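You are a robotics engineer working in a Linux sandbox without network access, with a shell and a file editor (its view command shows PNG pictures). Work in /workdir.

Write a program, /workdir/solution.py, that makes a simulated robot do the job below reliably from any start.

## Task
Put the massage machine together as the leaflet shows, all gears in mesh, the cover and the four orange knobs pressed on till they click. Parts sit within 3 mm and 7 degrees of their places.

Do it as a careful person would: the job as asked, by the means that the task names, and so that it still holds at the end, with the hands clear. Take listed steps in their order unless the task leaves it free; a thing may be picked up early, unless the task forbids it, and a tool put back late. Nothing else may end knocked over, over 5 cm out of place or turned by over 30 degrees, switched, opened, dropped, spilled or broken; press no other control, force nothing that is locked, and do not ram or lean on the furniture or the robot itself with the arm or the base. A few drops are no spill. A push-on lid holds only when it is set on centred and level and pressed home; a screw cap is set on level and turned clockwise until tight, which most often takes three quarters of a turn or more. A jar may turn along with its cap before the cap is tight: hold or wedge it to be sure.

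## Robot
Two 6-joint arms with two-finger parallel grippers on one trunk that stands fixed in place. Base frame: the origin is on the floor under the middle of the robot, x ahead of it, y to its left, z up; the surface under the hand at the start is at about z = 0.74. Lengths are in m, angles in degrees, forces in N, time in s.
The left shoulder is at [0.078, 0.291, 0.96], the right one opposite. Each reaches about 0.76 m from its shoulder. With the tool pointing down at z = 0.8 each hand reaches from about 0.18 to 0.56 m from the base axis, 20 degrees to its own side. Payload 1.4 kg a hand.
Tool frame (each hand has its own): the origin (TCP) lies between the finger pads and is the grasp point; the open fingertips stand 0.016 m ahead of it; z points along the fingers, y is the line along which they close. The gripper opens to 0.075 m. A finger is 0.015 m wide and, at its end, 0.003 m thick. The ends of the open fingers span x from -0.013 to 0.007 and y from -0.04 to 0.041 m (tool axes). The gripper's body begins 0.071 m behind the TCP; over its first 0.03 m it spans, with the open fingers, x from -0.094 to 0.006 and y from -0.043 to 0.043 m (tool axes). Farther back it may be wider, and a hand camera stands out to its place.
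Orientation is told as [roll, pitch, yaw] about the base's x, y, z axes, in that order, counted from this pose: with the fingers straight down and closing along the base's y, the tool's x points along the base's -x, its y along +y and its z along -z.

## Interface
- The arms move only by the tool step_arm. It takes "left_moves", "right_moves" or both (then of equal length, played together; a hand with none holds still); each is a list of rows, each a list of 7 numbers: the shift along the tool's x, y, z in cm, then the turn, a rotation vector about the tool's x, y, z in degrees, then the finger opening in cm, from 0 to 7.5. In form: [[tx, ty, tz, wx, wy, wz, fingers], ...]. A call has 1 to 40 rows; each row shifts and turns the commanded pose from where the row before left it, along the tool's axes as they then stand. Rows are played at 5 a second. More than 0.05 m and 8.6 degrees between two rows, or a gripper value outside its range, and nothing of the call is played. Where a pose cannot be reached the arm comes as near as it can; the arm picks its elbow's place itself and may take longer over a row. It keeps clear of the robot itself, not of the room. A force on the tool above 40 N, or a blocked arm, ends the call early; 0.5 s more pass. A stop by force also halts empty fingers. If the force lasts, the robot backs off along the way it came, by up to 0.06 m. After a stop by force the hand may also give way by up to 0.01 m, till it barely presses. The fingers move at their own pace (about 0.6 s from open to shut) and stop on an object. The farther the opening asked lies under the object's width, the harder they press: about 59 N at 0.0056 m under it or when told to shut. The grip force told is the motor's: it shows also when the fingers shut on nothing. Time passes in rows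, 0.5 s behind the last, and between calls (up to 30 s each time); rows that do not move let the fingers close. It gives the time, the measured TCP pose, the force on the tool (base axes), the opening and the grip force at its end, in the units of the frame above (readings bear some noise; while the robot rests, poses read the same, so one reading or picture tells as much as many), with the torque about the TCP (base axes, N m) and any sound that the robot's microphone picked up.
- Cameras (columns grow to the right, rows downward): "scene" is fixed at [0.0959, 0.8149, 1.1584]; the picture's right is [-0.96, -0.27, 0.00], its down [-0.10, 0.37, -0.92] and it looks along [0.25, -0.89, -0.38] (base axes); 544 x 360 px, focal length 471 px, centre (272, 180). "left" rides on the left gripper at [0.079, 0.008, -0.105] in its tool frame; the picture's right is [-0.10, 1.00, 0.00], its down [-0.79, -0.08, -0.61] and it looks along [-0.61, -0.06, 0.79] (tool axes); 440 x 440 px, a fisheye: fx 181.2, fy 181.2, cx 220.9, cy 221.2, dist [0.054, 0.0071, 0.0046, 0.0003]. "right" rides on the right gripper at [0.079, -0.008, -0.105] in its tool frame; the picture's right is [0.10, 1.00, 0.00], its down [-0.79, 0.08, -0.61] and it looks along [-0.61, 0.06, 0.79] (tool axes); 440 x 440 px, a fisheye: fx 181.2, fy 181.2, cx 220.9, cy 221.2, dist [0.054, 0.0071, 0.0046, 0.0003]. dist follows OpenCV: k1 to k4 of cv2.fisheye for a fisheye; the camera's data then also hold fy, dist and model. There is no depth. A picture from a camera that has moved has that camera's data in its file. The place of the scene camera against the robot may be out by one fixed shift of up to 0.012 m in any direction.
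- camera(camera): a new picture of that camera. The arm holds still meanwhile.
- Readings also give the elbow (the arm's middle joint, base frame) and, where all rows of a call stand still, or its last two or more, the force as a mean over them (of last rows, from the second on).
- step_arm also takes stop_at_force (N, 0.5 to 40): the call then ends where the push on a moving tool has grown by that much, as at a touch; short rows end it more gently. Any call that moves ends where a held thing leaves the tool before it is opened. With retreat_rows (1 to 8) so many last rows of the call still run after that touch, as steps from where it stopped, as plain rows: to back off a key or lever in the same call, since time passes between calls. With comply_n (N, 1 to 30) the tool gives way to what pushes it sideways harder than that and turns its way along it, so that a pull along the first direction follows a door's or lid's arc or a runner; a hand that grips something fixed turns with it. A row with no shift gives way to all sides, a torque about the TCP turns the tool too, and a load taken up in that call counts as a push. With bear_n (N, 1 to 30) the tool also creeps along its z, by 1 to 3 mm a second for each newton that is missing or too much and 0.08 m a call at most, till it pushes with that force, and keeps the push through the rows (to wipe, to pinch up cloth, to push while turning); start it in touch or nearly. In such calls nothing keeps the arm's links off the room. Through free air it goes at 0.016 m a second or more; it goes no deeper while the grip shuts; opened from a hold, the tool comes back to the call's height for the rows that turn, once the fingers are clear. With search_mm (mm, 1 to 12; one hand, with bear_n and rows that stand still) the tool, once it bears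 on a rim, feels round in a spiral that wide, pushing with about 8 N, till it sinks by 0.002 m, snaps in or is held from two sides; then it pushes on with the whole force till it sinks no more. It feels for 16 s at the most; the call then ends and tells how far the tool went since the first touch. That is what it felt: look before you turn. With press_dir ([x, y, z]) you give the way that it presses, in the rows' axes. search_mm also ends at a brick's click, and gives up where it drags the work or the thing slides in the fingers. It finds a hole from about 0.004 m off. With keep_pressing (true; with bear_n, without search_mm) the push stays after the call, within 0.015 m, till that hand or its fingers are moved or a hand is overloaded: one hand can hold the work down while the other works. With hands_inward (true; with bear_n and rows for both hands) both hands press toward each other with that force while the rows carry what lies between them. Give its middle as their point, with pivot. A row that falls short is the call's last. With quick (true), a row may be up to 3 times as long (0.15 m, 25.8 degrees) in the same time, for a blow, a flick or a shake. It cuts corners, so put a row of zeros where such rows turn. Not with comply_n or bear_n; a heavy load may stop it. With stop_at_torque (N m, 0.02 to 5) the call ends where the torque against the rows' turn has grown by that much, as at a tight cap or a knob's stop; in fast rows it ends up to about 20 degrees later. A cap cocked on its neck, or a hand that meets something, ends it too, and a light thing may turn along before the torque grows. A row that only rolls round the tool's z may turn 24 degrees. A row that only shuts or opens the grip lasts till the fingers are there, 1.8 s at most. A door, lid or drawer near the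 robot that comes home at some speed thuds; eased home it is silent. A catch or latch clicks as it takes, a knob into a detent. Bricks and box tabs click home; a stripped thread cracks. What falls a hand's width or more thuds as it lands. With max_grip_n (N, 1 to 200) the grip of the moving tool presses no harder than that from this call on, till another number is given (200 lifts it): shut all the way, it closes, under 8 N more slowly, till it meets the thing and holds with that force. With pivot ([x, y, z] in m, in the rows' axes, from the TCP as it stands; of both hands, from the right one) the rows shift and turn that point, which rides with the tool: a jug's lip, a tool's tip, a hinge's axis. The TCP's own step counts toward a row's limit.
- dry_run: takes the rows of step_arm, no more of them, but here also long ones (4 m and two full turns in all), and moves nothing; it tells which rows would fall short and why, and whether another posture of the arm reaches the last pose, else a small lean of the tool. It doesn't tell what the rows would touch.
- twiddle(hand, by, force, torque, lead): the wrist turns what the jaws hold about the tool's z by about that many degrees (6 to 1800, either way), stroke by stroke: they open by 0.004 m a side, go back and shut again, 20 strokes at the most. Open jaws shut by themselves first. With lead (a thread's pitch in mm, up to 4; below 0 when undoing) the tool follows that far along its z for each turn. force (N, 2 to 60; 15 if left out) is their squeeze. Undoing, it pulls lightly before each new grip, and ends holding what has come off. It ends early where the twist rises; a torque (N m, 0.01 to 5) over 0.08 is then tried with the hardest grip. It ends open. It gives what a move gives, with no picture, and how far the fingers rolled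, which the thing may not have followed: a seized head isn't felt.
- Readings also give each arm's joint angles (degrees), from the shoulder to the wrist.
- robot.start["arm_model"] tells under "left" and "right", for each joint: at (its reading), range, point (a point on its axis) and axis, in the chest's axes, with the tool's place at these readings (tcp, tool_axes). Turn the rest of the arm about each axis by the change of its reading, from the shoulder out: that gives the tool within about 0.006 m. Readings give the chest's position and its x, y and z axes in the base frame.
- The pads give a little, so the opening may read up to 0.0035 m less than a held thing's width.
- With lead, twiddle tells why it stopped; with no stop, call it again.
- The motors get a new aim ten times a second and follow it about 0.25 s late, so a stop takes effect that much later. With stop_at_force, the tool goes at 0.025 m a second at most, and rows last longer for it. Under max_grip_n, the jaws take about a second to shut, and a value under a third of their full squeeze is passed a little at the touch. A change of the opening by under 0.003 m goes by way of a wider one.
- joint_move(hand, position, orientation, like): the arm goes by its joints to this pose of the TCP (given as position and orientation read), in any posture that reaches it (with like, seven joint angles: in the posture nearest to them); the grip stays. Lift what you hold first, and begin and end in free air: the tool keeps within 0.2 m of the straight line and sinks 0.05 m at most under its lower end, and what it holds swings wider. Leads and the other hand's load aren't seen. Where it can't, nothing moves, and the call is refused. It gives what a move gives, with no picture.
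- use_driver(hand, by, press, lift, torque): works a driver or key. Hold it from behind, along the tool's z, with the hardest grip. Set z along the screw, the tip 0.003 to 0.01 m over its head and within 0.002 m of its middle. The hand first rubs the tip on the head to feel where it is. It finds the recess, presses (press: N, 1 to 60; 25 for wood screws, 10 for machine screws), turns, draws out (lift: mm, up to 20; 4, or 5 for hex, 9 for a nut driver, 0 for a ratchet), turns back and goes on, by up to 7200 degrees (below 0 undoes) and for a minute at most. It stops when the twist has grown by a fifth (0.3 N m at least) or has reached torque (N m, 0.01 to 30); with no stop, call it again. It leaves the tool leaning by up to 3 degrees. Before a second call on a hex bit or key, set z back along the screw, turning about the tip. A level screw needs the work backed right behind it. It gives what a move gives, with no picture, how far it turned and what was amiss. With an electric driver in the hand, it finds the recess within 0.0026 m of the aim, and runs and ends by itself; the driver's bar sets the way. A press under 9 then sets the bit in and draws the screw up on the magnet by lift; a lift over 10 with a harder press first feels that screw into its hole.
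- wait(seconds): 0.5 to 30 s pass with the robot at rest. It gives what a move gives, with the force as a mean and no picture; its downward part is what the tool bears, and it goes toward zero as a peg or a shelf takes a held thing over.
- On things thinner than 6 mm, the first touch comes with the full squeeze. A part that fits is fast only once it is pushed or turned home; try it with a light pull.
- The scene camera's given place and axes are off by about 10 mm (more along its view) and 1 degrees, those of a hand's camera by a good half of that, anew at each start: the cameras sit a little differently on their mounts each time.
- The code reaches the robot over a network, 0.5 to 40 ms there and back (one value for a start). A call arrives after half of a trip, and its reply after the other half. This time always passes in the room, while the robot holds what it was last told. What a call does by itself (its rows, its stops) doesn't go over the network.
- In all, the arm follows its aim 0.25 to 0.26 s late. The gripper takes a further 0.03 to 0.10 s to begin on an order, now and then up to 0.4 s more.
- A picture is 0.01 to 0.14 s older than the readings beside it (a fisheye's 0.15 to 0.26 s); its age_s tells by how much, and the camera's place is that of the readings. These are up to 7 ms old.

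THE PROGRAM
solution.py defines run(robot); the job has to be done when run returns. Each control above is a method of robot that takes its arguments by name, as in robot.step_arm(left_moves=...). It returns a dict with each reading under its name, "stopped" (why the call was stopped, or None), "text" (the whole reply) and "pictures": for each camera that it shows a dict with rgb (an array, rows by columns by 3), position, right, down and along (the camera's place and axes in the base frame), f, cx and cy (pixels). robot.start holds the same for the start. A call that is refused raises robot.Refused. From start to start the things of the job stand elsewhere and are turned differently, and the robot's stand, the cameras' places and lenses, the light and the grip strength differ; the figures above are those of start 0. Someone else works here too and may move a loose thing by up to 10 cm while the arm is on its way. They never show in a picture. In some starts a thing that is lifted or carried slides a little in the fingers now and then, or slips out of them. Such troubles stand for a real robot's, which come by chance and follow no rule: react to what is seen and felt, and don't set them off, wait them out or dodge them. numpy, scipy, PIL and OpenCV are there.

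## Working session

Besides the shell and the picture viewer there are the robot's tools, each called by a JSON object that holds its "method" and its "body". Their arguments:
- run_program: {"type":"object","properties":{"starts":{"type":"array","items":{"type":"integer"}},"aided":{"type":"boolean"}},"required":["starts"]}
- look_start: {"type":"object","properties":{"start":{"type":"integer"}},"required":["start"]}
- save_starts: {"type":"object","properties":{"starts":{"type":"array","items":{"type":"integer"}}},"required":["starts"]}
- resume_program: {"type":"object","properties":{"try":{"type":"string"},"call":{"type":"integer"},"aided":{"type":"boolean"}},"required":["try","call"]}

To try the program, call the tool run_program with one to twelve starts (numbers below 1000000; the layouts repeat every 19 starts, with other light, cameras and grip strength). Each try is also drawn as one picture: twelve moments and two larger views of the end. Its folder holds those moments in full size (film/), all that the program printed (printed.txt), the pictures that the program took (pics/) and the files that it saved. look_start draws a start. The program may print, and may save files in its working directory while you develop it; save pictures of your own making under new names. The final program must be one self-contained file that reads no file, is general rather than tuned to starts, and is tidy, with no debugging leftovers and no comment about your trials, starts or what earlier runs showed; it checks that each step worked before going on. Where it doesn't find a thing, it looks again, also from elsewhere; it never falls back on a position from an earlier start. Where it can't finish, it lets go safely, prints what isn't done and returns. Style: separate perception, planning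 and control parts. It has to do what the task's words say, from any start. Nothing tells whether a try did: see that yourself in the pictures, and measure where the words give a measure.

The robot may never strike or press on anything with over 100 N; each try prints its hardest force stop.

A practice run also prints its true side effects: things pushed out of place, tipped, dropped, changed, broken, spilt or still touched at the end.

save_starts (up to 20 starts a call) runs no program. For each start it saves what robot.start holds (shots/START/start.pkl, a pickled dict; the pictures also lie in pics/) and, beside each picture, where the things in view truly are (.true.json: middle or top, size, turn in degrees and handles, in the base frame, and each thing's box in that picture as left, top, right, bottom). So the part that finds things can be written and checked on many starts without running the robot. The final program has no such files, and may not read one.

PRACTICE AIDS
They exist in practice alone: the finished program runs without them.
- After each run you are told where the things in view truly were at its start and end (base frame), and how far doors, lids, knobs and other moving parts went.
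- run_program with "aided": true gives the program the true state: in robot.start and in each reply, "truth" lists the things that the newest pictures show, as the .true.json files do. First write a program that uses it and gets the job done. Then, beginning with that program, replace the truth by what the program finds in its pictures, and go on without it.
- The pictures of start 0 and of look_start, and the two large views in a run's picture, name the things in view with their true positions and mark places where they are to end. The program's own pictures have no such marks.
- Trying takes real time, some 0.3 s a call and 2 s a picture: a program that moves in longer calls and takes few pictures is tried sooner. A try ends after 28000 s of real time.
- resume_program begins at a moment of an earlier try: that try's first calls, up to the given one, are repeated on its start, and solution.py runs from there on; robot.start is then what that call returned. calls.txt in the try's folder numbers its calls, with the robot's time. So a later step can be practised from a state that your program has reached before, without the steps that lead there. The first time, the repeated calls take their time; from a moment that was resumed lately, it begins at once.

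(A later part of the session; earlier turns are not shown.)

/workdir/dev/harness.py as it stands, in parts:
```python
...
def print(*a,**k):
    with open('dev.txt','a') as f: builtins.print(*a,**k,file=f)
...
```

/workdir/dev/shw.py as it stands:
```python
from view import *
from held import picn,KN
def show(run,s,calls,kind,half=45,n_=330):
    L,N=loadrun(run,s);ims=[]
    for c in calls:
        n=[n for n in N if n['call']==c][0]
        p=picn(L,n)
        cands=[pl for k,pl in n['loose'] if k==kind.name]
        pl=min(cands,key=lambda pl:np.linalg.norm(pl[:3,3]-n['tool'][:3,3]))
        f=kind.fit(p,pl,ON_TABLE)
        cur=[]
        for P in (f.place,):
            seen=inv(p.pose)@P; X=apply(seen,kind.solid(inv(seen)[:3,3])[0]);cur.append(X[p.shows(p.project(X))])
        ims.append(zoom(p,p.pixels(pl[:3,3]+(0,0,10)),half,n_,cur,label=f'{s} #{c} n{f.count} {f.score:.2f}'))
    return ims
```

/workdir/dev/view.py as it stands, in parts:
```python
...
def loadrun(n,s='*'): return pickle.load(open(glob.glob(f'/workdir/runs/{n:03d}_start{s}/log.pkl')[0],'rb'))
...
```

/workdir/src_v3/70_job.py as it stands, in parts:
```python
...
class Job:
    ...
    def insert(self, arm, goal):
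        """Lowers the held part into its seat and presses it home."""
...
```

```bash
cd /workdir; cat src/45_scene.py
```

```text
# ----------------------------------------------------------------------------
# Perception: what is known of the scene, and what a picture adds to it
# ----------------------------------------------------------------------------
HOUSING_SHAPE = housing_shape()
HOUSING_BOX = Prism(oblong(110, 75, 14.5, (2, 2)), 0, 50)
TABLE_LOW, TABLE_HIGH = np.array([140, -560]), np.array([790, 560])
FIRM = (0.4, 0.3, 0.2, 0.004, 0.02, 0.01)  # how far a held part gives at the fingertips ...
TIPPED = (4, 0.5, 0.2, 0.012, 0.07, 0.015)  # ... and how far once it has tipped


class Part:
    """`place` is in the base frame while the part is loose, the tool's while held, the housing's once mounted."""

    def __init__(self, kind, place):
        self.kind, self.place = kind, place
        self.sure = True  # whether it has been seen where it was expected since it was gripped
        self.votes = np.zeros(6)  # of a drive gear: for the tooth that its square shaft points to

    def hulls(self, frame=np.eye(4)):
        return [apply(frame @ self.place, hull) for hull in self.kind.solid.hulls()]

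    def weigh_turn(self, picture, fit):
        """Settles how a drive gear's shaft is turned, by all pictures of it so far."""
        if self.kind is DRIVE:
            self.votes = self.votes + square_votes(picture, fit.seen)
            tooth = self.votes.argmax()
            self.place, self.votes = self.place @ pose(rot_z(tooth * 15 * DEG)), np.roll(self.votes, -tooth)


def along_pads(tool, distance):
    """A level shift in the direction that the shut fingers leave free."""
    return pose(at=distance * np.cross(tool[:3, 1], (0, 0, 1)))


def parts_in_view(pictures, kind, low, high, count):
    """The parts of this kind between two corners of the table; a motor may also lie on its side."""
    if kind not in (MOTOR, FALLEN):
        return [Part(kind, place) for place in find_parts(pictures, kind, low, high, count)]
    parts = [Part(guise, place) for guise in (MOTOR, FALLEN) for place in find_parts(pictures, guise, low, high, 1)]
    return sorted(parts, key=lambda part: 0.15 * (part.kind is FALLEN) - part.kind.agreement(pictures, part.place))[:1]


class Scene:
    def __init__(self):
        self.calibration = Calibration()
        self.machine_found = False
        self.leaflet = self.platform = None
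        self.loose, self.mounted = [], []
        self.footing = []  # spots known to be on the table

    @property
    def housing(self):
        return self.calibration.housing

    @property
    def cover(self):
        return next((part for part in self.mounted if part.kind is COVER), None)

    def machine_shape(self):
        drives, discs = ([part.place for part in self.mounted if part.kind is kind] for kind in (DRIVE, DISC))
        return closed_shape(drives, discs) if self.cover else HOUSING_SHAPE

    def machine_height(self):
        return max([HOUSING_BOX.high] + [part.place[2, 3] + part.kind.solid.height for part in self.mounted])

    def mounted_hulls(self, kinds=KINDS):
        return [hull for part in self.mounted if part.kind in kinds for hull in part.hulls(self.housing)]

    def foreseen(self, seats, kept):
        """The scene as it will be when these seats are filled, with loose parts of one kind kept."""
        future, kinds = copy.copy(self), {seat.kind for seat in seats} - {kept}
        future.mounted = self.mounted + [Part(seat.kind, seat.drawn) for seat in seats]
        future.loose = [part for part in self.loose if part.kind not in kinds]
        return future

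    def track_machine(self, picture, arm):
        """Fits the machine near where it is expected, and learns from it where the hand truly is.

        Returns whether enough of it was seen to be sure of its place.
        """
        seen, doubt = self.calibration.expect(arm.hand, arm.q, arm.play)
        if not self.machine_found or picture.steepness(self.housing[:3, 3]) < 0.45:
            return False
        clear = picture.without(self.mounted_hulls([KNOB] if self.cover else KINDS))
        fit = fit_edges(clear, seen, self.machine_shape(), 4 * doubt, WIDEST)
        moved = self.calibration.is_news(arm.hand, arm.q, arm.play, fit)
        sure = fit.both_ways(35 if moved else 18) > 0.37 and fit.share(least=90 if moved else 60) > 0.45
        if sure and moved:
            self.calibration.loosen_housing((5, 5, 0.03))
        if sure or (fit.share(least=50) > 0.55 and not moved):
            self.calibration.learn(arm.hand, arm.q, arm.play, fit)
        return sure

    def search_machine(self, picture, arm):
        """Seeks the machine all over the picture."""
        guesses = [flat(x, y, yaw + turn) for x, y, yaw in box_places(picture, TABLE + 51, 10) for turn in (0, np.pi)]
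        if self.mounted:
            guesses = [g for g in guesses if np.cos(yaw_of(g) - yaw_of(self.housing)) > 0]
        spread = (30, 30, 3, 0.01, 0.01, 0.1) if self.mounted else (30, 30, 30, 0.1, 0.1, 0.1)
        fits = [fit_edges(picture, inv(picture.pose) @ g, self.machine_shape(), spread, WIDEST) for g in guesses]
        fits = [f for f in fits if f.share(least=200) > 0.5 and f.both_ways(45) > 0.37
                and (self.mounted or f.share(RIDGE, VALLEY) > 0.35)]
        if not fits:
            return False
        fit = max(fits, key=lambda f: f.share(least=200) + f.share(RIDGE, VALLEY))
        if not self.machine_found or self.calibration.is_news(arm.hand, arm.q, arm.play, fit):
            self.calibration.set_housing(picture.pose @ fit.seen)
        self.calibration.learn(arm.hand, arm.q, arm.play, fit)
        self.machine_found = True
        return True

    def machine_hulls(self):
        return [apply(self.housing, np.vstack([HOUSING_BOX.at(0), HOUSING_BOX.at(54)]))] + self.mounted_hulls()

    def table_only(self, picture):
        """The picture without the machine, the leaflet and the platform."""
        face = leaflet_points(self.leaflet, np.linspace(-215, 215, 12), np.linspace(3, 310, 8)[:, None])
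        return picture.without([face.reshape(-1, 3)] + self.machine_hulls()).without_platform(self.platform)

    def view_of(self, picture, place):
        """The picture without what may stand in front of a place on the table."""
        part, eye = apply(inv(self.housing), [place[:3, 3], picture.pose[:3, 3]])[:, :2]
        in_front = (np.minimum(np.abs(part), eye * np.sign(part)) > HOUSING_BOX.outline.max(0)).any()
        return picture.without([] if in_front else self.machine_hulls()).without_platform(self.platform)

    def past_walls(self, picture, place):
        """The picture without those walls of the housing that may hide a part at this place in it."""
        x, y, z = np.abs(apply(inv(self.housing), place[:3, 3]))
        low, high = (apply(self.housing, HOUSING_BOX.at(level)) for level in (0, HOUSING_BOX.high))
        near = facing((low, np.roll(low, -1, 0) - low), picture.pose[:3, 3]) > 0
        panels = np.stack([low, high, np.roll(high, -1, 0), np.roll(low, -1, 0)], 1)
        return picture.without(panels[near] if x < 105 and y < 70 and z < 42 else [])

    def missing(self, kind):
        return kind.count - sum(part.kind.name == kind.name for part in self.mounted + self.loose)

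    def take_stock(self, pictures):
        """Finds all that stands on the table anew."""
        if self.leaflet is None:
            self.leaflet, self.platform = find_leaflet(pictures), find_platform(pictures)
        pictures, self.loose = [self.table_only(picture) for picture in pictures], []
        for kind in KINDS:
            if self.missing(kind):
                self.loose += parts_in_view(pictures, kind, TABLE_LOW, TABLE_HIGH, self.missing(kind))
        for part, picture in itertools.product([part for part in self.loose if part.kind is DRIVE], pictures):
            fit = DRIVE.fit(picture, part.place, (3, 3, 1, 0.006, 0.006, 0.03))
            if fit.share(least=100) > 0.5 and np.linalg.norm(fit.seen[:3, 3]) < 300:
                part.weigh_turn(picture, fit)
        self.footing += [point[:2] for part in self.loose for point in np.vstack(part.hulls())]

    def see_loose(self, picture, part, turn_known):
        """Fits a loose part where it is expected. Returns whether it is there."""
        picture, kind, place = self.view_of(picture, part.place), part.kind, upright(part.place)
        if turn_known:
            fits = [kind.fit(picture, place @ shift(*at), (4, 4, 1, 0.006, 0.006, 0.05))
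                    for at in ((0, 0), *circle(5, count=4))]
            fit = max(fits, key=kind.match)
        else:
            fit = kind.seek(picture, place)
        if kind.match(fit) < 0.67:
            return False
        moved = change(place, fit.place)
        teeth = round(moved[5] / (15 * DEG)) if kind is DRIVE else 0
        place = upright(fit.place) @ pose(rot_z(-teeth * 15 * DEG))
        fit = kind.fit(picture, place, (6, 6, 1.3, 0.004, 0.004, 0.05), 0.012)
        part.place = upright(fit.place) @ shift(z=fit.place[2, 3] - TABLE)
        part.votes = part.votes * (np.linalg.norm(moved[:2]) < 10)
        part.weigh_turn(picture, fit)
        return True

    def hides(self, picture, part):
        """Whether the platform or the machine covers much of a loose part."""
        pixels = picture.pixels(np.vstack(part.hulls()))
        return self.view_of(picture, part.place).shows(pixels).sum() < 0.6 * picture.shows(pixels).sum()

    def seek_loose(self, picture, part):
        """Seeks a part that is no longer in its place round about it."""
        at = part.place[:2, 3]
        others = [other.place[:2, 3] for other in self.loose if other is not part]
        for found in parts_in_view([self.table_only(picture)], part.kind, at - 130, at + 130, part.kind.count):
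            if all(np.linalg.norm(found.place[:2, 3] - other) > 25 for other in others):
                part.kind, part.place, part.votes = found.kind, found.place, found.votes
                return True
        return False

    def see_gripped(self, picture, arm):
        """Finds how a part that has not been lifted yet lies in the shut fingers."""
        part = arm.load
        part.place[1, 3] -= apply(part.place, (0, 0, part.kind.level))[1]
        places = [along_pads(arm.tool, by) @ arm.tool @ part.place for by in (0, -4, 4)]
        fits = [part.kind.fit(picture, place, (2, 2, 0.7, 0.01, 0.01, 0.1), 0.02) for place in places]
        fit = max(fits, key=lambda f: f.share(least=25) + 0.1 * (f is fits[0]))
        seen = fit.share(least=25) > 0.35 and not self.hides(picture, Part(part.kind, fit.place))
        part.sure = seen and fit is fits[0]
        if seen:
            part.place = inv(arm.tool) @ fit.place
            part.weigh_turn(picture, fit)
        return seen

    def see_held(self, picture, arm):
        """Follows a part that may have slid down or tipped in the fingers. Returns whether it was seen."""
        part, tips = arm.load, arm.tool @ shift(z=14)
        picture = self.past_walls(picture, arm.tool @ part.place)
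        place, sliding = arm.tool @ part.place, (0, 0, 3, 0, 0, 0) if part.sure else (2, 2, 3, 0, 0, 0.1)

        def fit(move, spread, size_doubt, passes):
            doubt = doubt_at(inv(place) @ tips, spread) + covariance(sliding)
            return part.kind.fit(picture, move @ place, doubt, size_doubt, passes)

        fits = [fit(shift(z=-slid), FIRM, 0.04 if part.sure else 0.015, NARROW) for slid in (0, 5, 10)]
        if part.kind is COVER and fits[0].share() < 0.62:
            fits += [fit(tips @ pose(rot_y(tipped * DEG)) @ inv(tips) @ shift(z=-slid), TIPPED, 0.01, WIDEST)
                     for slid in (0, 7, 13) for tipped in range(-32, 33, 8)]
        elif not part.sure:
            fits += [fit(along_pads(arm.tool, by), FIRM, 0.015, NARROW) for by in (-4, 4)]
        best = max(fits, key=lambda f: f.share(least=25) + (0.05 if part.kind is COVER else 0.2) * (f is fits[0]))
        seen = best.share(least=25) > (0.46 if part.kind is COVER else 0.35)
        if seen:
            part.place, part.sure = inv(arm.tool) @ best.place, part.sure or best is fits[0]
        return seen

    def see_in_seat(self, picture, kind, goal):
        """Place in the housing of a part that stands at or straight over its goal, or None."""
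        picture = self.past_walls(picture, self.housing @ goal)
        fits = [kind.fit(picture, self.housing @ shift(z=z) @ goal, (0.6, 0.6, 3, 0.01, 0.01, 0.08))
                for z in (0, 5, 10)]
        fit = max(fits, key=lambda f: f.share(least=25))
        return inv(self.housing) @ fit.place if fit.share(least=25) > 0.3 else None

    def see_disc_turn(self, picture, disc):
        """Finds anew, by its pins and its knobs, how a mounted disc is turned."""
        knobs = [part for part in self.mounted
                 if part.kind is KNOB and np.linalg.norm((part.place - disc.place)[:2, 3]) < DISC.solid.radius]
        shape = disc_shape(DISC.solid, KNOB.solid, [apply(inv(disc.place), knob.place[:3, 3]) for knob in knobs])
        seen = inv(picture.pose) @ self.housing @ disc.place
        fits = [fit_edges(picture, seen @ pose(rot_z(turn * DEG)), shape, (0.7, 0.7, 0.7, 0.015, 0.015, 0.08), NARROW)
                for turn in (0, -8, 8, -16, 16)]
        fit = max(fits, key=lambda f: f.share(LIGHT, RED, least=100) + 0.02 * (f is fits[0]))
        if fit.share(LIGHT, RED, least=100) > 0.1:
            turn = disc.place @ pose(rot_z(yaw_of(inv(seen) @ fit.seen))) @ inv(disc.place)
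            for part in knobs + [disc]:
                part.place = turn @ part.place
```

```bash
cd /workdir; sed -n 1,12p runs/028_start100/dev.txt | cut -c1-260; sed -n 70,135p runs/028_start100/dev.txt | cut -c1-260; ls runs/028_start100 runs/028_start100/film; cat dev/harness.py
```

```text
  votes [  8.7   3.5  -5.2 -12.8 -12.8   0.2]
  votes [ 15.2   0.8 -22.1 -31.1 -29.3  -4.2]
  votes [ 23.2   1.2 -34.9 -48.7 -42.   -3.2]
  votes [ 13.3  -3.2 -11.2 -15.1  -8.9   0.5]
  votes [ 15.6 -10.7 -26.3 -32.4 -21.5  -4.6]
  votes [ 23.  -12.1 -44.8 -54.3 -39.3  -9.5]
  votes [ 36.4 -13.3 -56.7 -66.6 -46.5  -2.6]
  votes [ 46.8 -15.3 -67.  -77.2 -50.3   1. ]
stock [('bat', 551, -140), ('mot', 552, 254), ('idl', 489, 291), ('idl', 510, -229), ('dri', 456, -115), ('dri', 489, 120), ('cov', 350, -284), ('dis', 262, 223), ('dis', 392, 313), ('kno', 379, 219), ('kno', 230, 84), ('kno', 219, 147), ('kno', 259, 306)] hou
  #31 loose True [ 551.5 -140.8] -63 true-est [ 0.  -0.9 -0.4 -0.   0. ]
#31 t77 PICK battery right lean 0 heading 117 width 22 cost 2.0 
  #33 loose True [ 551.5 -140.7] -63 true-est [ 0.1 -0.9 -0.4  0.1  0. ]
  #112 trim [-0.4 -0.2  0.6] -> [-0.4 -0.2  0.6] [ 0.1  0.6 -0. ] n 0
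  #114 bear6 est [-0.   0.6  0.7 -0.1  0.6 -0. ] true  F [-0.4  0.4 -1. ] w14.7
  #115 look est [ 0.   0.1  0.7 -0.1  0.6  0. ] true [-0.   0.7  0.3 -0.4  1. ] F [-0.4  0.4 -1. ] w14.7
  #115 home? idler [ 0.  -0.1  0.8  0.   0.1 -0.5] true [-0.   0.7  0.3 -0.4  1. ]
DONE idler [ 0.1 -0.1  1.4  0.   0.1  0.1] true [-0.1 -0.3 -0.7 -0.4  0. ]
  #122 loose True [229.9  82.2] 0 true-est [ -1.1   0.3  -1.  -49.1   0. ]
#122 t214 PICK knob left lean 30 heading -75 width 28.6 cost 5.2 via table
  #124 loose True [230.6  83.4] 0 true-est [  0.   -0.4  -1.4 -49.1   0. ]
  #124 trim [-0.3  0.2 -1.2] -> [-0.3  0.2 -1.2] [-0.   0.2 -0.1] n 0
  #125 trim [-0.1 -0.2 -0.9] -> [-0.1 -0.2 -0.9] [0.1 0.2 0. ] n 0
  #125 at grasp [ 0.2 -0.2] z -0.9
  #127 gripped True w27.2 [ 4.5  0.1 24.1]
  #138 loose False [488.9 120.4] 53 true-est [-56.4  10.4   0.   -4.4   0. ]
  votes [ 40.2  -4.  -53.8 -70.8 -59.1  -5.8]
  #142 loose True [ 456.3 -116.1] 1 true-est [ 0.9 -0.3 -0.6  0.   0. ]
#142 t246 PICK drive gear right lean 10 heading 1 width 22 cost 0.6 
  votes [  77.1   -3.7  -79.4 -109.9  -84.6   -0.7]
  #144 loose True [ 456.7 -115.7] 1 true-est [ 1.3 -0.6 -0.1  0.1  0. ]
  #144 trim [1.1 0.3 1.2] -> [1.1 0.3 1.2] [-0.2  0.1 -0.2] n 0
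  #145 trim [ 0.1 -0.1  0.7] -> [ 0.1 -0.1  0.7] [-0.2  0.1 -0. ] n 0
  #145 at grasp [-0.3 -0.1] z 0.7
  votes [ 117.9    7.7 -104.5 -145.9 -110.7    7.3]
  #147 gripped True w20.8 [ 1.4 -0.1 28.5]
  #150 look est [ 1.6  1.8 31.6 -0.3 -0.2 -0.5] true [ 2.2  2.  31.8 -0.2  1. ] F [0.5 0.3 1.9] w20.8
  #150 held est [ 1.4  1.8 31.8 -0.3 -1.1 -0.5] true [ 2.2  2.  31.8 -0.2  1. ] F [0.5 0.3 1.9] w20.8
  #152 look est [ 0.9  0.3 12.4  0.3  0.2  0. ] true [ 1.2  1.  12.8 -0.2  2. ] F [-4.3 -6.9 -0.1] w20.8
  #152 held est [ 0.9  0.3 12.5  0.3  0.3  0. ] true [ 1.2  1.  12.8 -0.2  2. ] F [-4.3 -6.9 -0.1] w20.8
  #154 trim [ 0.4 -0.9 -4.5] -> [-0.3  0.6 -6.3] [-0.3  0.1 -0.1] n 2
  #156 bear6 est [-1.3  0.2 -0.   0.2  0.   0.1] true  F [-2.2 -4.   0.6] w20.8
  #157 look est [-1.  -0.   0.   0.3 -0.   0.1] true [-0.8  1.1 -0.2 -0.2  2. ] F [-2.2 -4.   0.6] w20.8
  #157 home? drive gear [-0.2 -0.1  1.2  0.1 -0.2  0. ] true [-0.8  1.1 -0.2 -0.2  2. ]
DONE drive gear [ 0.  -0.   0.7  0.1 -0.7  0.2] true [ 0.2  1.  -0.2 -0.2  0. ]
  votes [ 16.5   4.5 -13.7 -21.2 -20.9  -7.2]
  #164 loose True [496.8 177.4] 49 true-est [ 0.3  1.3 -0.1 -0.   0. ]
  votes [ 33.4   6.4 -31.1 -41.2 -38.3  -5.3]
  #167 loose True [497.2 177.1] 49 true-est [ 0.1  1.1 -0.2  0.1  0. ]
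#167 t280 PICK drive gear left lean 0 heading -26 width 22 cost 1.3 
  #169 loose False [497.2 177.1] 49 true-est [ 0.1  1.1 -0.2  0.1  0. ]
Trying again, because the drive gear is not between the fingers.
  votes [ 44.    0.7 -50.2 -61.3 -55.   -8.6]
  #174 loose True [497.3 177.1] 49 true-est [-0.1  1.   0.   0.2  0. ]
#174 t288 PICK drive gear left lean 0 heading 4 width 22 cost 2.0 
  votes [ 57.2  -3.3 -76.8 -89.9 -71.3 -14.3]
  #176 loose True [497.3 176.8] 49 true-est [-0.3  1.   0.1  0.1  0. ]
  #176 trim [-0.3 -0.3  0.6] -> [-0.3 -0.3  0.6] [-0.1  0.2  0.4] n 0
  #177 trim [-1.6  0.1 -2.4] -> [-1.6  0.1 -2.4] [-0.1  0.3  0.4] n 0
  #177 at grasp [1.5 0.2] z -2.4
  votes [  63.8  -13.   -97.6 -106.2  -90.5  -23.9]
  #179 gripped True w20.8 [-1.5 -0.2 26.5]
  #182 look est [-0.7  0.6 48.1 -0.   0.2  0.4] true [-1.1  1.  48.8  0.7  1. ] F [ 3.3 -2.  -0.2] w20.8
  #182 held est [-0.5  0.7 48.1 -0.8 -0.5  0.5] true [-1.1  1.  48.8  0.7  1. ] F [ 3.3 -2.  -0.2] w20.8
  #185 look est [-2.3 -0.3 15.2  0.2  0.2  0. ] true [-2.1 -0.  15.8 -0.3  2. ] F [-0.5  0.6  2.4] w20.8
  #185 held est [-2.2 -0.3 15.2 -0.1 -0.1  0.1] true [-2.1 -0.  15.8 -0.3  2. ] F [-0.5  0.6  2.4] w20.8
  #186 trim [-0.3  2.3 -1.8] -> [-0.1 -0.4 -3.6] [ 0.4 -0.5 -0. ] n 1
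  #188 bear6 est [ 0.6 -0.1 -0.6 -0.6 -0.   0. ] true  F [ 1.7 -1.6  0.3] w20.8
  #189 look est [ 0.3 -0.6 -0.7 -0.6  0.   0.1] true [-0.1 -0.  -0.2 -0.3  2. ] F [ 1.7 -1.6  0.3] w20.8
  #189 home? drive gear [-0.5 -0.2 -1.  -0.3 -0.1  0.3] true [-0.1 -0.  -0.2 -0.3  2. ]
DONE drive gear [-0.4 -0.  -1.5 -0.8 -0.7 -0.2] true [-0.2 -1.  -0.2 -0.3  2. ]
  #196 loose True [ 350.6 -284. ] -2 true-est [ 0.5 -1.7 -0.7  0.   0. ]
#196 t319 PICK cover right lean 0 heading 88 width 21 cost 0.3 
  #198 loose True [ 351.  -284.9] -2 true-est [-0.3 -2.1 -0.6  0.2  0. ]
  #198 trim [-1.  -0.7  0.2] -> [-1.  -0.7  0.2] [ 0.1 -0.1  0.1] n 0
  #199 trim [-0.8 -0.7 -0.5] -> [-0.8 -0.7 -0.5] [-0.3 -0.   0.1] n 0
  #199 at grasp [0.8 0.7] z -0.5
  #201 gripped True w21.8 [-0.4 -0.2 25.8]
  #204 look est [12.9 45.8 68.1  0.  -0.  -0. ] true [12.8 46.8 68.8  0.   0. ] F [-10.5  -9.   -3.2] w21.8
runs/028_start100:
calls.txt
dev.txt
film
film.png
log.pkl
pics
printed.txt
solution.py

runs/028_start100/film:
00_0s.png
01_41s.png
02_119s.png
03_170s.png
04_294s.png
05_410s.png
06_643s.png
07_894s.png
08_1107s.png
09_1294s.png
10_1597s.png
11_1813s.png
import pickle, os, time, traceback, builtins
np.set_printoptions(precision=1,suppress=True,linewidth=200)
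def print(*a,**k):
    with open('dev.txt','a') as f: builtins.print(*a,**k,file=f)
U=np.array([1,1,1,57.3,57.3,57.3])
class Logged:
    def __init__(s,robot): s._r=robot; s.start=robot.start; s.Refused=robot.Refused; s.log=[('start',{},robot.start)]; s.notes=[]
    def __getattr__(s,name):
        if name.startswith('__'): raise AttributeError(name)
        def f(**k):
            r=getattr(s._r,name)(**k); s.log.append((name,k,r))
            extra={a:b for a,b in r.items() if not a.startswith(('left_','right_','chest','left joints','right joints')) and a not in('text','time','pictures','truth','taken') and not a.startswith('stopped in') and b is not None}
            if name!='dry_run' and extra or name=='dry_run' and 'would fall' in r['text']: print(f"  #{len(s.log)-1} t{r.get('time')}",name,{a:b for a,b in k.items() if 'moves' not in a and a!='press_dir'},str(extra)[:230])
            return r
        return f
    def note(s,**k): s.notes.append(dict(k,call=len(s.log)-1))
    def save(s): pickle.dump((s.log,s.notes),open('log.pkl','wb'))
WORD={'battery':'battery','motor':'motor','idler':'idler','drive gear':'drive','cover':'cover','disc':'disc','knob':'knob'}
def true_rel(job,kind,near):
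    "true place of the part of this kind nearest to `near` (housing frame)"
    T=job.rig.reply.get('truth') or []
    H=[t for t in T if 'housing' in t['name']]
    if H: job.trueH=flat(H[0]['centre'][0]*1e3,H[0]['centre'][1]*1e3,H[0]['yaw']*DEG)
    if not T or not hasattr(job,'trueH'): return None
    C=[(apply(inv(job.trueH),np.array(t['centre'])*1e3)-(0,0,t['size'][2]*500),t) for t in T if WORD[kind.name] in t['name']]
    if not C: return None
    c,t=min(C,key=lambda c:np.linalg.norm(c[0]-near[:3,3]))
    return np.r_[c-near[:3,3],wrap(t['yaw']*DEG-yaw_of(job.trueH)-yaw_of(near),kind.period)/DEG,t['tilt']]
def wrap_method(cls,name,after=None,before=None):
    old=getattr(cls,name)
    def new(self,*a,**k):
        if before: before(self,*a,**k)
        r=old(self,*a,**k)
        if after: after(self,r,*a,**k)
        return r
    setattr(cls,name,new)
JOB=[None]
def ncall(): return len(JOB[0].rig.robot.log)-1
def held_line(job,arm,tag):
    ins=getattr(job,'ins',None)
    if arm.load is None or ins is None or ins.turn is None: return
    g=ins.goal
    m=inv(job.scene.housing)@arm.tool@arm.load.place
    e=np.r_[m[:3,3]-g[:3,3],change(pose(g[:3,:3]),pose(m[:3,:3]))[3:]/DEG]
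    print(f'  #{ncall()} {tag} est',e,'true',true_rel(job,arm.load.kind,g) if tag[:4] in('look','held') else '','F',np.array(arm._value('wrist_force')),'w%.1f'%arm.opening)
def after_look(job,r,arm,*a,**k):
    job.rig.robot.note(kind='look',hand=arm.hand,q=arm.q,play=arm.play,pose=r[0].pose,tool=arm.tool,housing=job.scene.housing,seen=r[1],opening=arm.opening,gains=arm.gains,
        load=arm.load and (arm.load.kind.name,arm.load.place),mounted=[(p.kind.name,p.place) for p in job.scene.mounted],loose=[(p.kind.name,p.place) for p in job.scene.loose])
    held_line(job,arm,'look' if r[1] else 'look(no machine)')
wrap_method(Hands,'look',after_look)
wrap_method(Scene,'see_held',lambda s,r,p,arm:held_line(JOB[0],arm,'held' if r else 'held(not seen)'))
wrap_method(Scene,'see_gripped',lambda s,r,p,arm:print(f'  #{ncall()} gripped',r,'w%.1f'%arm.opening,arm.load.place[:3,3]))
wrap_method(Scene,'see_loose',lambda s,r,p,part,k:print(f'  #{ncall()} loose',r,part.place[:2,3],round(yaw_of(part.place)/DEG),'true-est',true_rel(JOB[0],part.kind,inv(s.housing)@part.place)))
wrap_method(Scene,'take_stock',lambda s,r,*a:print('stock',[(p.kind.name[:3],*p.place[:2,3].round().astype(int).tolist()) for p in s.loose],'housing',s.housing[:2,3],round(yaw_of(s.housing)/DEG),'missing',[k.name for k in KINDS if s.missing(k)]))
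wrap_method(Scene,'see_disc_turn',lambda s,r,p,d:print(f'  #{ncall()} disc turn %.1f -> %.1f'%(d.y0/DEG,yaw_of(d.place)/DEG),'true-est',true_rel(JOB[0],DISC,d.place)),lambda s,p,d:setattr(d,'y0',yaw_of(d.place)))
wrap_method(Arm,'trim',lambda arm,r,tool,*a,**k:print(f'  #{ncall()} trim',arm.miss0,'->',(arm.tool@shift(z=16)-tool@shift(z=16))[:3,3],change(tool,arm.tool)[3:]/DEG,'n',ncall()-arm.n0),
    lambda arm,tool,*a,**k:arm.__dict__.update(n0=ncall(),miss0=(arm.tool@shift(z=16)-tool@shift(z=16))[:3,3]))
wrap_method(Arm,'bear',lambda arm,r,*a,**k:held_line(JOB[0],arm,'bear%g%s'%(a[0],'w' if len(a)>2 else '')))
wrap_method(Part,'weigh_turn',lambda s,r,p,f:s.kind is DRIVE and print('  votes',s.votes))
def before_pick(job,plan):
    job.ins=None;job.plan=plan
    print(f"#{ncall()} t{job.rig.reply['time']:.0f} PICK {plan.part.kind.name} {plan.hand} lean {plan.lean/DEG:.0f} heading {wrap(plan.heading)/DEG:.0f} width {plan.grip.width} cost {plan.cost:.1f}",'via table' if plan.stops else '')
wrap_method(Hands,'pick',None,before_pick)
def before_grip(arm,opening,**k):
    if opening==0 and not JOB[0].ins: print(f'  #{ncall()} at grasp',change(JOB[0].plan.grasp(),arm.tool)[:2],'z %.1f'%(arm.tool-JOB[0].plan.grasp())[2,3])
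wrap_method(Arm,'grip',None,before_grip)
wrap_method(Insertion,'__init__',lambda s,r,*a:setattr(JOB[0],'ins',s))
wrap_method(Scene,'see_in_seat',lambda s,r,p,kind,goal:print(f'  #{ncall()} home?' if any(a.load for a in JOB[0].rig.arms.values()) else 'DONE',kind.name,None if r is None else change(goal,r)*U,'true',true_rel(JOB[0],kind,goal)))
wrap_method(Insertion,'press',None,lambda s,f:print('PRESS',f))
wrap_method(Hands,'__init__',lambda job,r,*a:JOB.__setitem__(0,job))
_run=run
def run(robot):
    robot=Logged(robot)
    try: _run(robot)
    except Exception: print(traceback.format_exc());builtins.print('CRASH')
    finally: robot.save()
```

```bash
cd /workdir; cat dev/calls.py; cd dev; python calls.py 28 100 122 140 2>&1 | cut -c1-250; ls ../runs/028_start100/pics | head -60 | tr '\n' ' '
```

```text
from shw import *
run,s,a,b=map(int,sys.argv[1:5]);L,N=loadrun(run,s)
for c in range(a,b+1):
    name,k,r=L[c]
    h=next((x for x in SIDE if x+'_moves' in k),k.get('hand') or k.get('camera'))
    if h+'_position' in r: print(c,name,h[0],len(k.get(h+'_moves',[])),r['time'],np.array(r[h+'_position'])*1e3,r[h+'_orientation'],'F',r[h+'_wrist_force'],'w',r[h+'_grip_width']*1e3,r.get('heard') or '',r.get('stopped') or '')
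    else: print(c,name,[(t['centre'],t['yaw'],t['tilt']) for t in r.get('truth') or [] if sys.argv[5:] and sys.argv[5] in t['name']])
122 camera []
123 step_arm l 6 216.0 [223.8  85.2 782.3] [-2.3, -31.2, -72.0] F [0.5, 0.3, 1.5] w 48.599999999999994  
124 camera []
125 step_arm l 4 217.4 [223.9  84.9 767.6] [-2.3, -31.2, -72.3] F [0.2, -0.2, 3.0] w 48.599999999999994  
126 step_arm l 2 218.5 [223.4  85.1 766.3] [-2.4, -31.1, -72.5] F [1.0, -0.3, 1.4] w 27.2  
127 camera []
128 step_arm l 6 220.3 [226.8  86.5 798.4] [-2.2, -31.5, -72.0] F [-0.9, -0.8, -3.1] w 27.2  
129 step_arm l 14 223.8 [458.  184.6 795.3] [-2.0, -30.8, -26.9] F [0.3, 0.0, 1.4] w 27.2  
130 camera []
131 step_arm l 5 225.3 [461.8 185.2 773.4] [-1.9, -31.6, -26.5] F [-0.7, -0.5, 4.8] w 27.2  
132 step_arm l 8 227.5 [466.  184.  773.2] [-1.6, -32.7, -26.7] F [-0.6, 0.0, 7.3] w 27.2  
133 joint_move l 0 228.2 [466.3 182.8 774.2] [-1.6, -32.8, -26.8] F [3.0, 0.0, 0.0] w 27.2  
134 step_arm l 2 229.3 [466.3 183.6 774. ] [-1.6, -32.8, -26.7] F [1.0, -0.5, 1.2] w 48.300000000000004  
135 step_arm l 6 231.1 [465.6 184.2 804.7] [-1.7, -32.7, -26.7] F [-0.4, -0.5, -3.1] w 48.300000000000004  
136 dry_run []
137 step_arm l 18 237.0 [492.4 115.4 834.2] [-1.0, 0.5, 55.3] F [-6.2, 2.6, -1.0] w 42.2  
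138 camera []
139 step_arm l 15 243.1 [274.6 418.4 947.6] [0.6, -0.3, 2.6] F [3.0, 0.1, 1.2] w 42.2  
140 dry_run []
000_left.json 000_left.png 000_right.json 000_right.png 000_scene.json 000_scene.png 001_left.json 001_left.png 002_right.json 002_right.png 006_left.json 006_left.png 009_left.json 009_left.png 011_left.json 011_left.png 013_left.json 013_left.png 016_left.json 016_left.png 018_left.json 018_left.png 022_right.json 022_right.png 025_right.json 025_right.png 027_right.json 027_right.png 029_right.json 029_right.png 032_right.json 032_right.png 034_right.json 034_right.png 038_right.json 038_right.png 041_right.json 041_right.png 045_right.json 045_right.png 049_right.json 049_right.png 053_right.json 053_right.png 063_right.json 063_right.png 066_right.json 066_right.png 071_left.json 071_left.png 074_left.json 074_left.png 077_left.json 077_left.png 081_left.json 081_left.png 084_left.json 084_left.png 087_left.json 087_left.png 
```

```bash
cd /workdir; cat dev/shw.py; cat > tmp/t1.py <<'E'
import sys; sys.path.insert(0,'/workdir/dev')
from shw import *
L,N=loadrun(28,100)
for c in range(122,205):
    name,k,r=L[c]
    if name=='camera': print(c,k,[(np.round(np.array(t['centre'])*1e3).astype(int).tolist(),t['tilt']) for t in r.get('truth') or [] if 'knob' in t['name']])
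E
cd dev; python ../tmp/t1.py
```

```text
from view import *
from held import picn,KN
def show(run,s,calls,kind,half=45,n_=330):
    L,N=loadrun(run,s);ims=[]
    for c in calls:
        n=[n for n in N if n['call']==c][0]
        p=picn(L,n)
        cands=[pl for k,pl in n['loose'] if k==kind.name]
        pl=min(cands,key=lambda pl:np.linalg.norm(pl[:3,3]-n['tool'][:3,3]))
        f=kind.fit(p,pl,ON_TABLE)
        cur=[]
        for P in (f.place,):
            seen=inv(p.pose)@P; X=apply(seen,kind.solid(inv(seen)[:3,3])[0]);cur.append(X[p.shows(p.project(X))])
        ims.append(zoom(p,p.pixels(pl[:3,3]+(0,0,10)),half,n_,cur,label=f'{s} #{c} n{f.count} {f.score:.2f}'))
    return ims
122 {'camera': 'left'} [([220, 142, 753], 0), ([262, 302, 753], 0), ([231, 79, 753], 0), ([382, 213, 753], 0)]
124 {'camera': 'left'} [([220, 142, 753], 0), ([262, 302, 753], 0), ([231, 79, 753], 0)]
127 {'camera': 'left'} [([220, 142, 753], 0), ([262, 302, 753], 0), ([230, 79, 754], 0)]
130 {'camera': 'left'} [([220, 142, 753], 0), ([262, 302, 753], 0), ([466, 181, 784], 0), ([382, 213, 753], 0)]
138 {'camera': 'left'} [([220, 142, 753], 0), ([262, 302, 753], 0), ([475, 180, 762], 0), ([382, 213, 753], 0)]
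142 {'camera': 'right'} [([220, 142, 753], 0), ([262, 302, 753], 0), ([475, 180, 762], 0), ([382, 213, 753], 0)]
144 {'camera': 'right'} [([220, 142, 753], 0), ([262, 302, 753], 0), ([475, 180, 762], 0), ([382, 213, 753], 0)]
147 {'camera': 'right'} [([220, 142, 753], 0), ([262, 302, 753], 0), ([475, 180, 762], 0), ([382, 213, 753], 0)]
150 {'camera': 'right'} [([220, 142, 753], 0), ([262, 302, 753], 0), ([475, 180, 762], 0), ([382, 213, 753], 0)]
152 {'camera': 'right'} [([220, 142, 753], 0), ([262, 302, 753], 0), ([475, 180, 762], 0), ([382, 213, 753], 0)]
157 {'camera': 'right'} [([220, 142, 753], 0), ([262, 302, 753], 0), ([475, 180, 762], 0), ([382, 213, 753], 0)]
160 {'camera': 'right'} [([220, 142, 753], 0), ([262, 302, 753], 0), ([475, 180, 762], 0), ([382, 213, 753], 0)]
164 {'camera': 'left'} [([220, 142, 753], 0), ([262, 302, 753], 0), ([475, 180, 762], 0), ([382, 213, 753], 0)]
167 {'camera': 'left'} [([220, 142, 753], 0), ([262, 302, 753], 0), ([475, 180, 762], 0), ([382, 213, 753], 0)]
169 {'camera': 'left'} [([220, 142, 753], 0), ([262, 302, 753], 0), ([475, 180, 762], 0), ([382, 213, 753], 0)]
174 {'camera': 'left'} [([220, 142, 753], 0), ([262, 302, 753], 0), ([475, 180, 762], 0), ([382, 213, 753], 0)]
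176 {'camera': 'left'} [([220, 142, 753], 0), ([262, 302, 753], 0), ([475, 180, 762], 0), ([382, 213, 753], 0)]
179 {'camera': 'left'} [([220, 142, 753], 0), ([262, 302, 753], 0), ([475, 180, 762], 0), ([382, 213, 753], 0)]
182 {'camera': 'left'} [([220, 142, 753], 0), ([262, 302, 753], 0), ([333, -1, 839], 1), ([382, 213, 753], 0)]
185 {'camera': 'left'} [([220, 142, 753], 0), ([262, 302, 753], 0), ([332, 1, 806], 2), ([382, 213, 753], 0)]
189 {'camera': 'left'} [([220, 142, 753], 0), ([262, 302, 753], 0), ([332, -1, 790], 2), ([382, 213, 753], 0)]
192 {'camera': 'left'} [([220, 142, 753], 0), ([262, 302, 753], 0), ([330, 1, 789], 2), ([382, 213, 753], 0)]
196 {'camera': 'right'} [([220, 142, 753], 0), ([262, 302, 753], 0), ([330, 1, 789], 2), ([382, 213, 753], 0)]
198 {'camera': 'right'} [([220, 142, 753], 0), ([262, 302, 753], 0), ([330, 1, 789], 2), ([382, 213, 753], 0)]
201 {'camera': 'right'} [([220, 142, 753], 0), ([262, 302, 753], 0), ([330, 1, 789], 2), ([382, 213, 753], 0)]
204 {'camera': 'right'} [([220, 142, 753], 0), ([262, 302, 753], 0), ([330, 1, 789], 2), ([382, 213, 753], 0)]
```

```bash
cd /workdir; grep -n "PICK" runs/028_start111/dev.txt | head -20 | cut -c1-160; awk '/PICK knob/{n++} n==2||n==3' runs/028_start111/dev.txt | head -70 | cut -c1-230
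```

```text
7:#31 t78 PICK battery right lean 10 heading 17 width 52 cost 0.6 
23:#55 t113 PICK motor left lean 0 heading 70 width 14 cost 0.0 
39:#76 t138 PICK idler left lean 0 heading -14 width 16 cost 1.0 
55:#99 t167 PICK idler right lean 20 heading 8 width 16 cost 2.2 
72:#122 t206 PICK drive gear right lean 30 heading 43 width 22 cost 3.0 
93:#146 t254 PICK drive gear right lean 40 heading 1 width 22 cost 3.3 via table
103:#162 t281 PICK drive gear right lean 0 heading -52 width 22 cost 0.4 
121:#183 t312 PICK cover right lean 10 heading 88 width 21 cost 1.3 
138:#210 t354 PICK disc left lean 0 heading 43 width 22.5 cost 1.0 
154:#231 t376 PICK disc left lean 0 heading 4 width 22.5 cost 1.0 
170:#253 t410 PICK knob left lean 0 heading -105 width 28.6 cost 0.3 
190:#278 t444 PICK knob left lean 0 heading -150 width 28.6 cost 0.6 
218:#347 t554 PICK knob left lean 0 heading 0 width 28.6 cost 0.3 
295:#437 t673 PICK knob left lean 10 heading 30 width 28.6 cost 0.6 
373:#548 t836 PICK knob left lean 0 heading 60 width 28.6 cost 0.3 
450:#638 t960 PICK knob left lean 0 heading -30 width 28.6 cost 0.3 
527:#724 t1074 PICK knob left lean 0 heading 90 width 28.6 cost 0.3 
598:#825 t1231 PICK knob left lean 10 heading 120 width 28.6 cost 0.6 
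675:#916 t1360 PICK knob left lean 0 heading -75 width 28.6 cost 0.4 
#278 t444 PICK knob left lean 0 heading -150 width 28.6 cost 0.6 
  #280 loose True [274.2   9.6] 0 true-est [ -0.3  -0.5   0.4 101.    0. ]
  #280 trim [ 1.   0.6 -0.6] -> [ 1.   0.6 -0.6] [ 0.3 -0.   0.1] n 0
  #281 trim [ 0.9 -0.8  0.7] -> [ 0.9 -0.8  0.7] [-0.2 -0.1  0. ] n 0
  #281 at grasp [0.4 1.1] z 0.7
  #283 gripped True w27.3 [-3.2  0.5 21.9]
  #286 look est [ 1.8 -0.4 34.8 -0.2 -0.1 -0.6] true [ -0.9  -0.   37.8 101.    1. ] F [-1.3 -0.1  1.2] w27.3
  #286 held est [ 1.8 -0.5 32.5 -0.2 -0.1 -0.7] true [ -0.9  -0.   37.8 101.    1. ] F [-1.3 -0.1  1.2] w27.3
  #286 disc turn 178.0 -> 178.7 true-est [-0.9  1.  -0.2  0.3  0. ]
  #288 look est [ 0.9 -0.8 12.9 -0.  -0.   0. ] true [ -1.9  -0.6  17.8 101.3   1. ] F [-3.3  0.9  1.9] w27.3
  #288 held est [ 0.9 -0.9 14.7 -0.1  0.  -0. ] true [ -1.9  -0.6  17.8 101.3   1. ] F [-3.3  0.9  1.9] w27.3
  #288 disc turn 178.7 -> 179.2 true-est [-0.9  1.  -0.2 -0.2  0. ]
  #289 trim [-0.7 -0.9  1.7] -> [-0.1 -0.   1.5] [-0.1  0.   0.3] n 1
  #291 bear6 est [-1.5 -2.3  3.3  0.6 -0.1 -0.3] true  F [ 3.4 -1.4  1. ] w27.3
  #293 bear6w est [-2.7 -1.   2.8  0.2 -0.6 -0.6] true  F [ 0.6 -0.1  1.7] w27.3
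  #294 look est [-3.3 -1.4  2.2  0.1 -0.7 -0.6] true [ -5.9  -0.4   5.8 100.8   1. ] F [ 0.6 -0.1  1.7] w27.3
  #294 home? knob [ 0.1  0.2 -1.3 -0.   0.   0. ] true [ -5.9  -0.4   5.8 100.8   1. ]
  #295 t466.3 step_arm {} {'heard': 'thud'}
PRESS 10
  #298 trim [0.1 0.6 0.2] -> [0.1 0.6 0.2] [ 0.   0.  -0.2] n 0
PRESS 18
  #305 trim [-1.2  1.2 -1.9] -> [-0.8  0.9  1.4] [0.  0.7 0. ] n 2
PRESS 28
  #310 trim [0.5 0.2 0.8] -> [0.5 0.2 0.8] [ 0.  0. -0.] n 0
DONE knob None true [57.1 -0.4 -0.2 74.8  0. ]
Trying again, because the knob has left its seat.
stock [('kno', 266, 78), ('kno', 274, 144), ('kno', 379, 430)] housing [387.8  87.3] -90 missing []
  #347 loose True [378.6 428.1] 0 true-est [  0.8   1.8  -1.4   8.1 144. ]
#347 t554 PICK knob left lean 0 heading 0 width 28.6 cost 0.3 
  #349 loose True [378.7 427.8] 0 true-est [  0.5   1.7  -1.3   8.1 144. ]
  #351 trim [0.2 2.1 1.3] -> [ 1.4  0.9 -2.7] [ 0.  -0.4  0.2] n 2
  #352 trim [-0.2  0.4 -0.1] -> [-0.2  0.4 -0.1] [-0.  -0.1  0.1] n 0
  #352 at grasp [0.2 0.4] z -0.1
  #354 gripped True w27.6 [-0.8 -0.1 19.4]
  #357 look est [-1.3  1.3 33.7 -0.  -0.   0.5] true [ -1.9   1.6  31.8   8.8 147. ] F [ 3.6 -0.6 -0.6] w27.6
  #357 held est [-1.3  1.3 33.3 -0.  -0.1  0.5] true [ -1.9   1.6  31.8   8.8 147. ] F [ 3.6 -0.6 -0.6] w27.6
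  #357 disc turn 179.2 -> 177.6 true-est [-0.9  1.  -0.2  0.4  0. ]
  #359 look est [-0.4 -1.1 11.6 -0.3  0.1  0.4] true [ -0.9  -1.2   9.8   9.4 147. ] F [ 0.3 -0.5  1.5] w27.6
  #359 held est [-0.4 -1.1 11.4 -0.3  0.1  0.4] true [ -0.9  -1.2   9.8   9.4 147. ] F [ 0.3 -0.5  1.5] w27.6
  #359 disc turn 177.6 -> 176.8 true-est [-0.9  1.  -0.2  1.2  0. ]
  #361 trim [-1.5  0.4 -1.6] -> [ 0.  -0.1 -3.1] [0.2 0.  0.2] n 2
  #363 bear6 est [-1.1 -1.8  7.5 -0.5  0.2 -0.2] true  F [-2.6  1.3  0.4] w27.6
  #365 bear6w est [-2.9 -0.8  7.5 -0.1  0.7 -0.6] true  F [ 0.2 -0.8  1.7] w27.6
  #366 look est [-2.8 -1.2  7.1  0.1  0.8 -0.6] true [ -3.9  -1.6   5.8   8.2 148. ] F [ 0.2 -0.8  1.7] w27.6
  #366 home? knob [ 0.1 -0.6  3.7  0.1  0.   0. ] true [ -3.9  -1.6   5.8   8.2 148. ]
  #369 look est [-0.4 -0.5 27.7  0.3 -0.2 -0.2] true [ -0.9  -0.6  25.8   8.2 148. ] F [ 3.3 -3.  -1.5] w27.6
  #369 held est [-0.5 -0.6 27.7  0.3 -0.2 -0.2] true [ -0.9  -0.6  25.8   8.2 148. ] F [ 3.3 -3.  -1.5] w27.6
  #369 disc turn 176.8 -> 178.3 true-est [ 0.1  1.  -0.2 -0.3  0. ]
  #371 look est [ 0.1 -0.1 13.3 -0.1  0.  -0.3] true [ -0.9   0.1  11.8   7.7 147. ] F [-1.   0.8  1.8] w27.6
  #371 held est [ 0.1  0.1 14.1 -0.1  0.  -0.3] true [ -0.9   0.1  11.8   7.7 147. ] F [-1.   0.8  1.8] w27.6
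  #371 disc turn 178.3 -> 178.0 true-est [ 0.1  1.  -0.2  0.   0. ]
  #373 trim [-1.2  0.5  1.1] -> [ 0.6 -0.2 -1.5] [-0.2  0.2 -0.3] n 2
  #375 bear6 est [-0.9  2.   8.4  0.4  0.7  0.3] true  F [-0.9  0.7  0.5] w27.6
  #377 bear6w est [-2.9  3.4  8.4  0.8  1.3 -0.1] true  F [ 1.7 -0.5  2. ] w27.6
  #378 look est [-3.1  2.8  7.9  1.   1.3 -0.1] true [ -3.9   3.    5.8   9.  148. ] F [ 1.7 -0.5  2. ] w27.6
  #378 home? knob [-0.1  0.5  2.8 -0.1 -0.   0. ] true [ -3.9   3.    5.8   9.  148. ]
  #381 look est [-0.4  0.1 24.5 -0.1  0.3 -0.1] true [ -0.9  -0.   21.8   8.  148. ] F [-3.6 -0.2 -3.4] w27.6
  #381 held est [-0.5 -0.  24.1 -0.1  0.2 -0.1] true [ -0.9  -0.   21.8   8.  148. ] F [-3.6 -0.2 -3.4] w27.6
  #381 disc turn 178.0 -> 178.0 true-est [ 0.1  1.  -0.2 -0.   0. ]
  #383 look est [-0.6 -1.1 12.8 -0.  -0.  -0.1] true [ -0.9  -1.   10.8   9.  148. ] F [ 0.4 -0.1  2. ] w27.6
  #383 held est [-0.6 -1.1 12.7 -0.  -0.1 -0.1] true [ -0.9  -1.   10.8   9.  148. ] F [ 0.4 -0.1  2. ] w27.6
  #383 disc turn 178.0 -> 177.9 true-est [ 0.1  1.  -0.2  0.1  0. ]
  #384 trim [-1.1 -0.2 -0.3] -> [ 0.2  0.3 -0.8] [-0.2  0.3 -0.1] n 1
  #386 bear6 est [-2.4  0.4  7.5  0.3  0.6  0.1] true  F [0.3 0.3 1.1] w27.6
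  #388 bear6w est [-3.8  0.9  7.2  0.6  1.  -0.2] true  F [-1.3  0.6  2.4] w27.6
  #389 look est [-4.1  0.7  7.4  0.7  1.1 -0.2] true [ -4.9   0.9   5.8   8.1 148. ] F [-1.3  0.6  2.4] w27.6
  #389 home? knob [-0.1 -0.1  2.2  0.  -0.   0. ] true [ -4.9   0.9   5.8   8.1 148. ]
  #392 look est [-0.7 -1.5 24.  -0.  -0.1 -0.1] true [ -0.9  -1.1  22.8   8.1 148. ] F [-2.7  1.6 -2.6] w27.6
  #392 held est [-0.7 -1.6 23.9 -0.  -0.1 -0.1] true [ -0.9  -1.1  22.8   8.1 148. ] F [-2.7  1.6 -2.6] w27.6
  #392 disc turn 177.9 -> 177.7 true-est [ 0.1  0.  -0.2  1.3  0. ]
```

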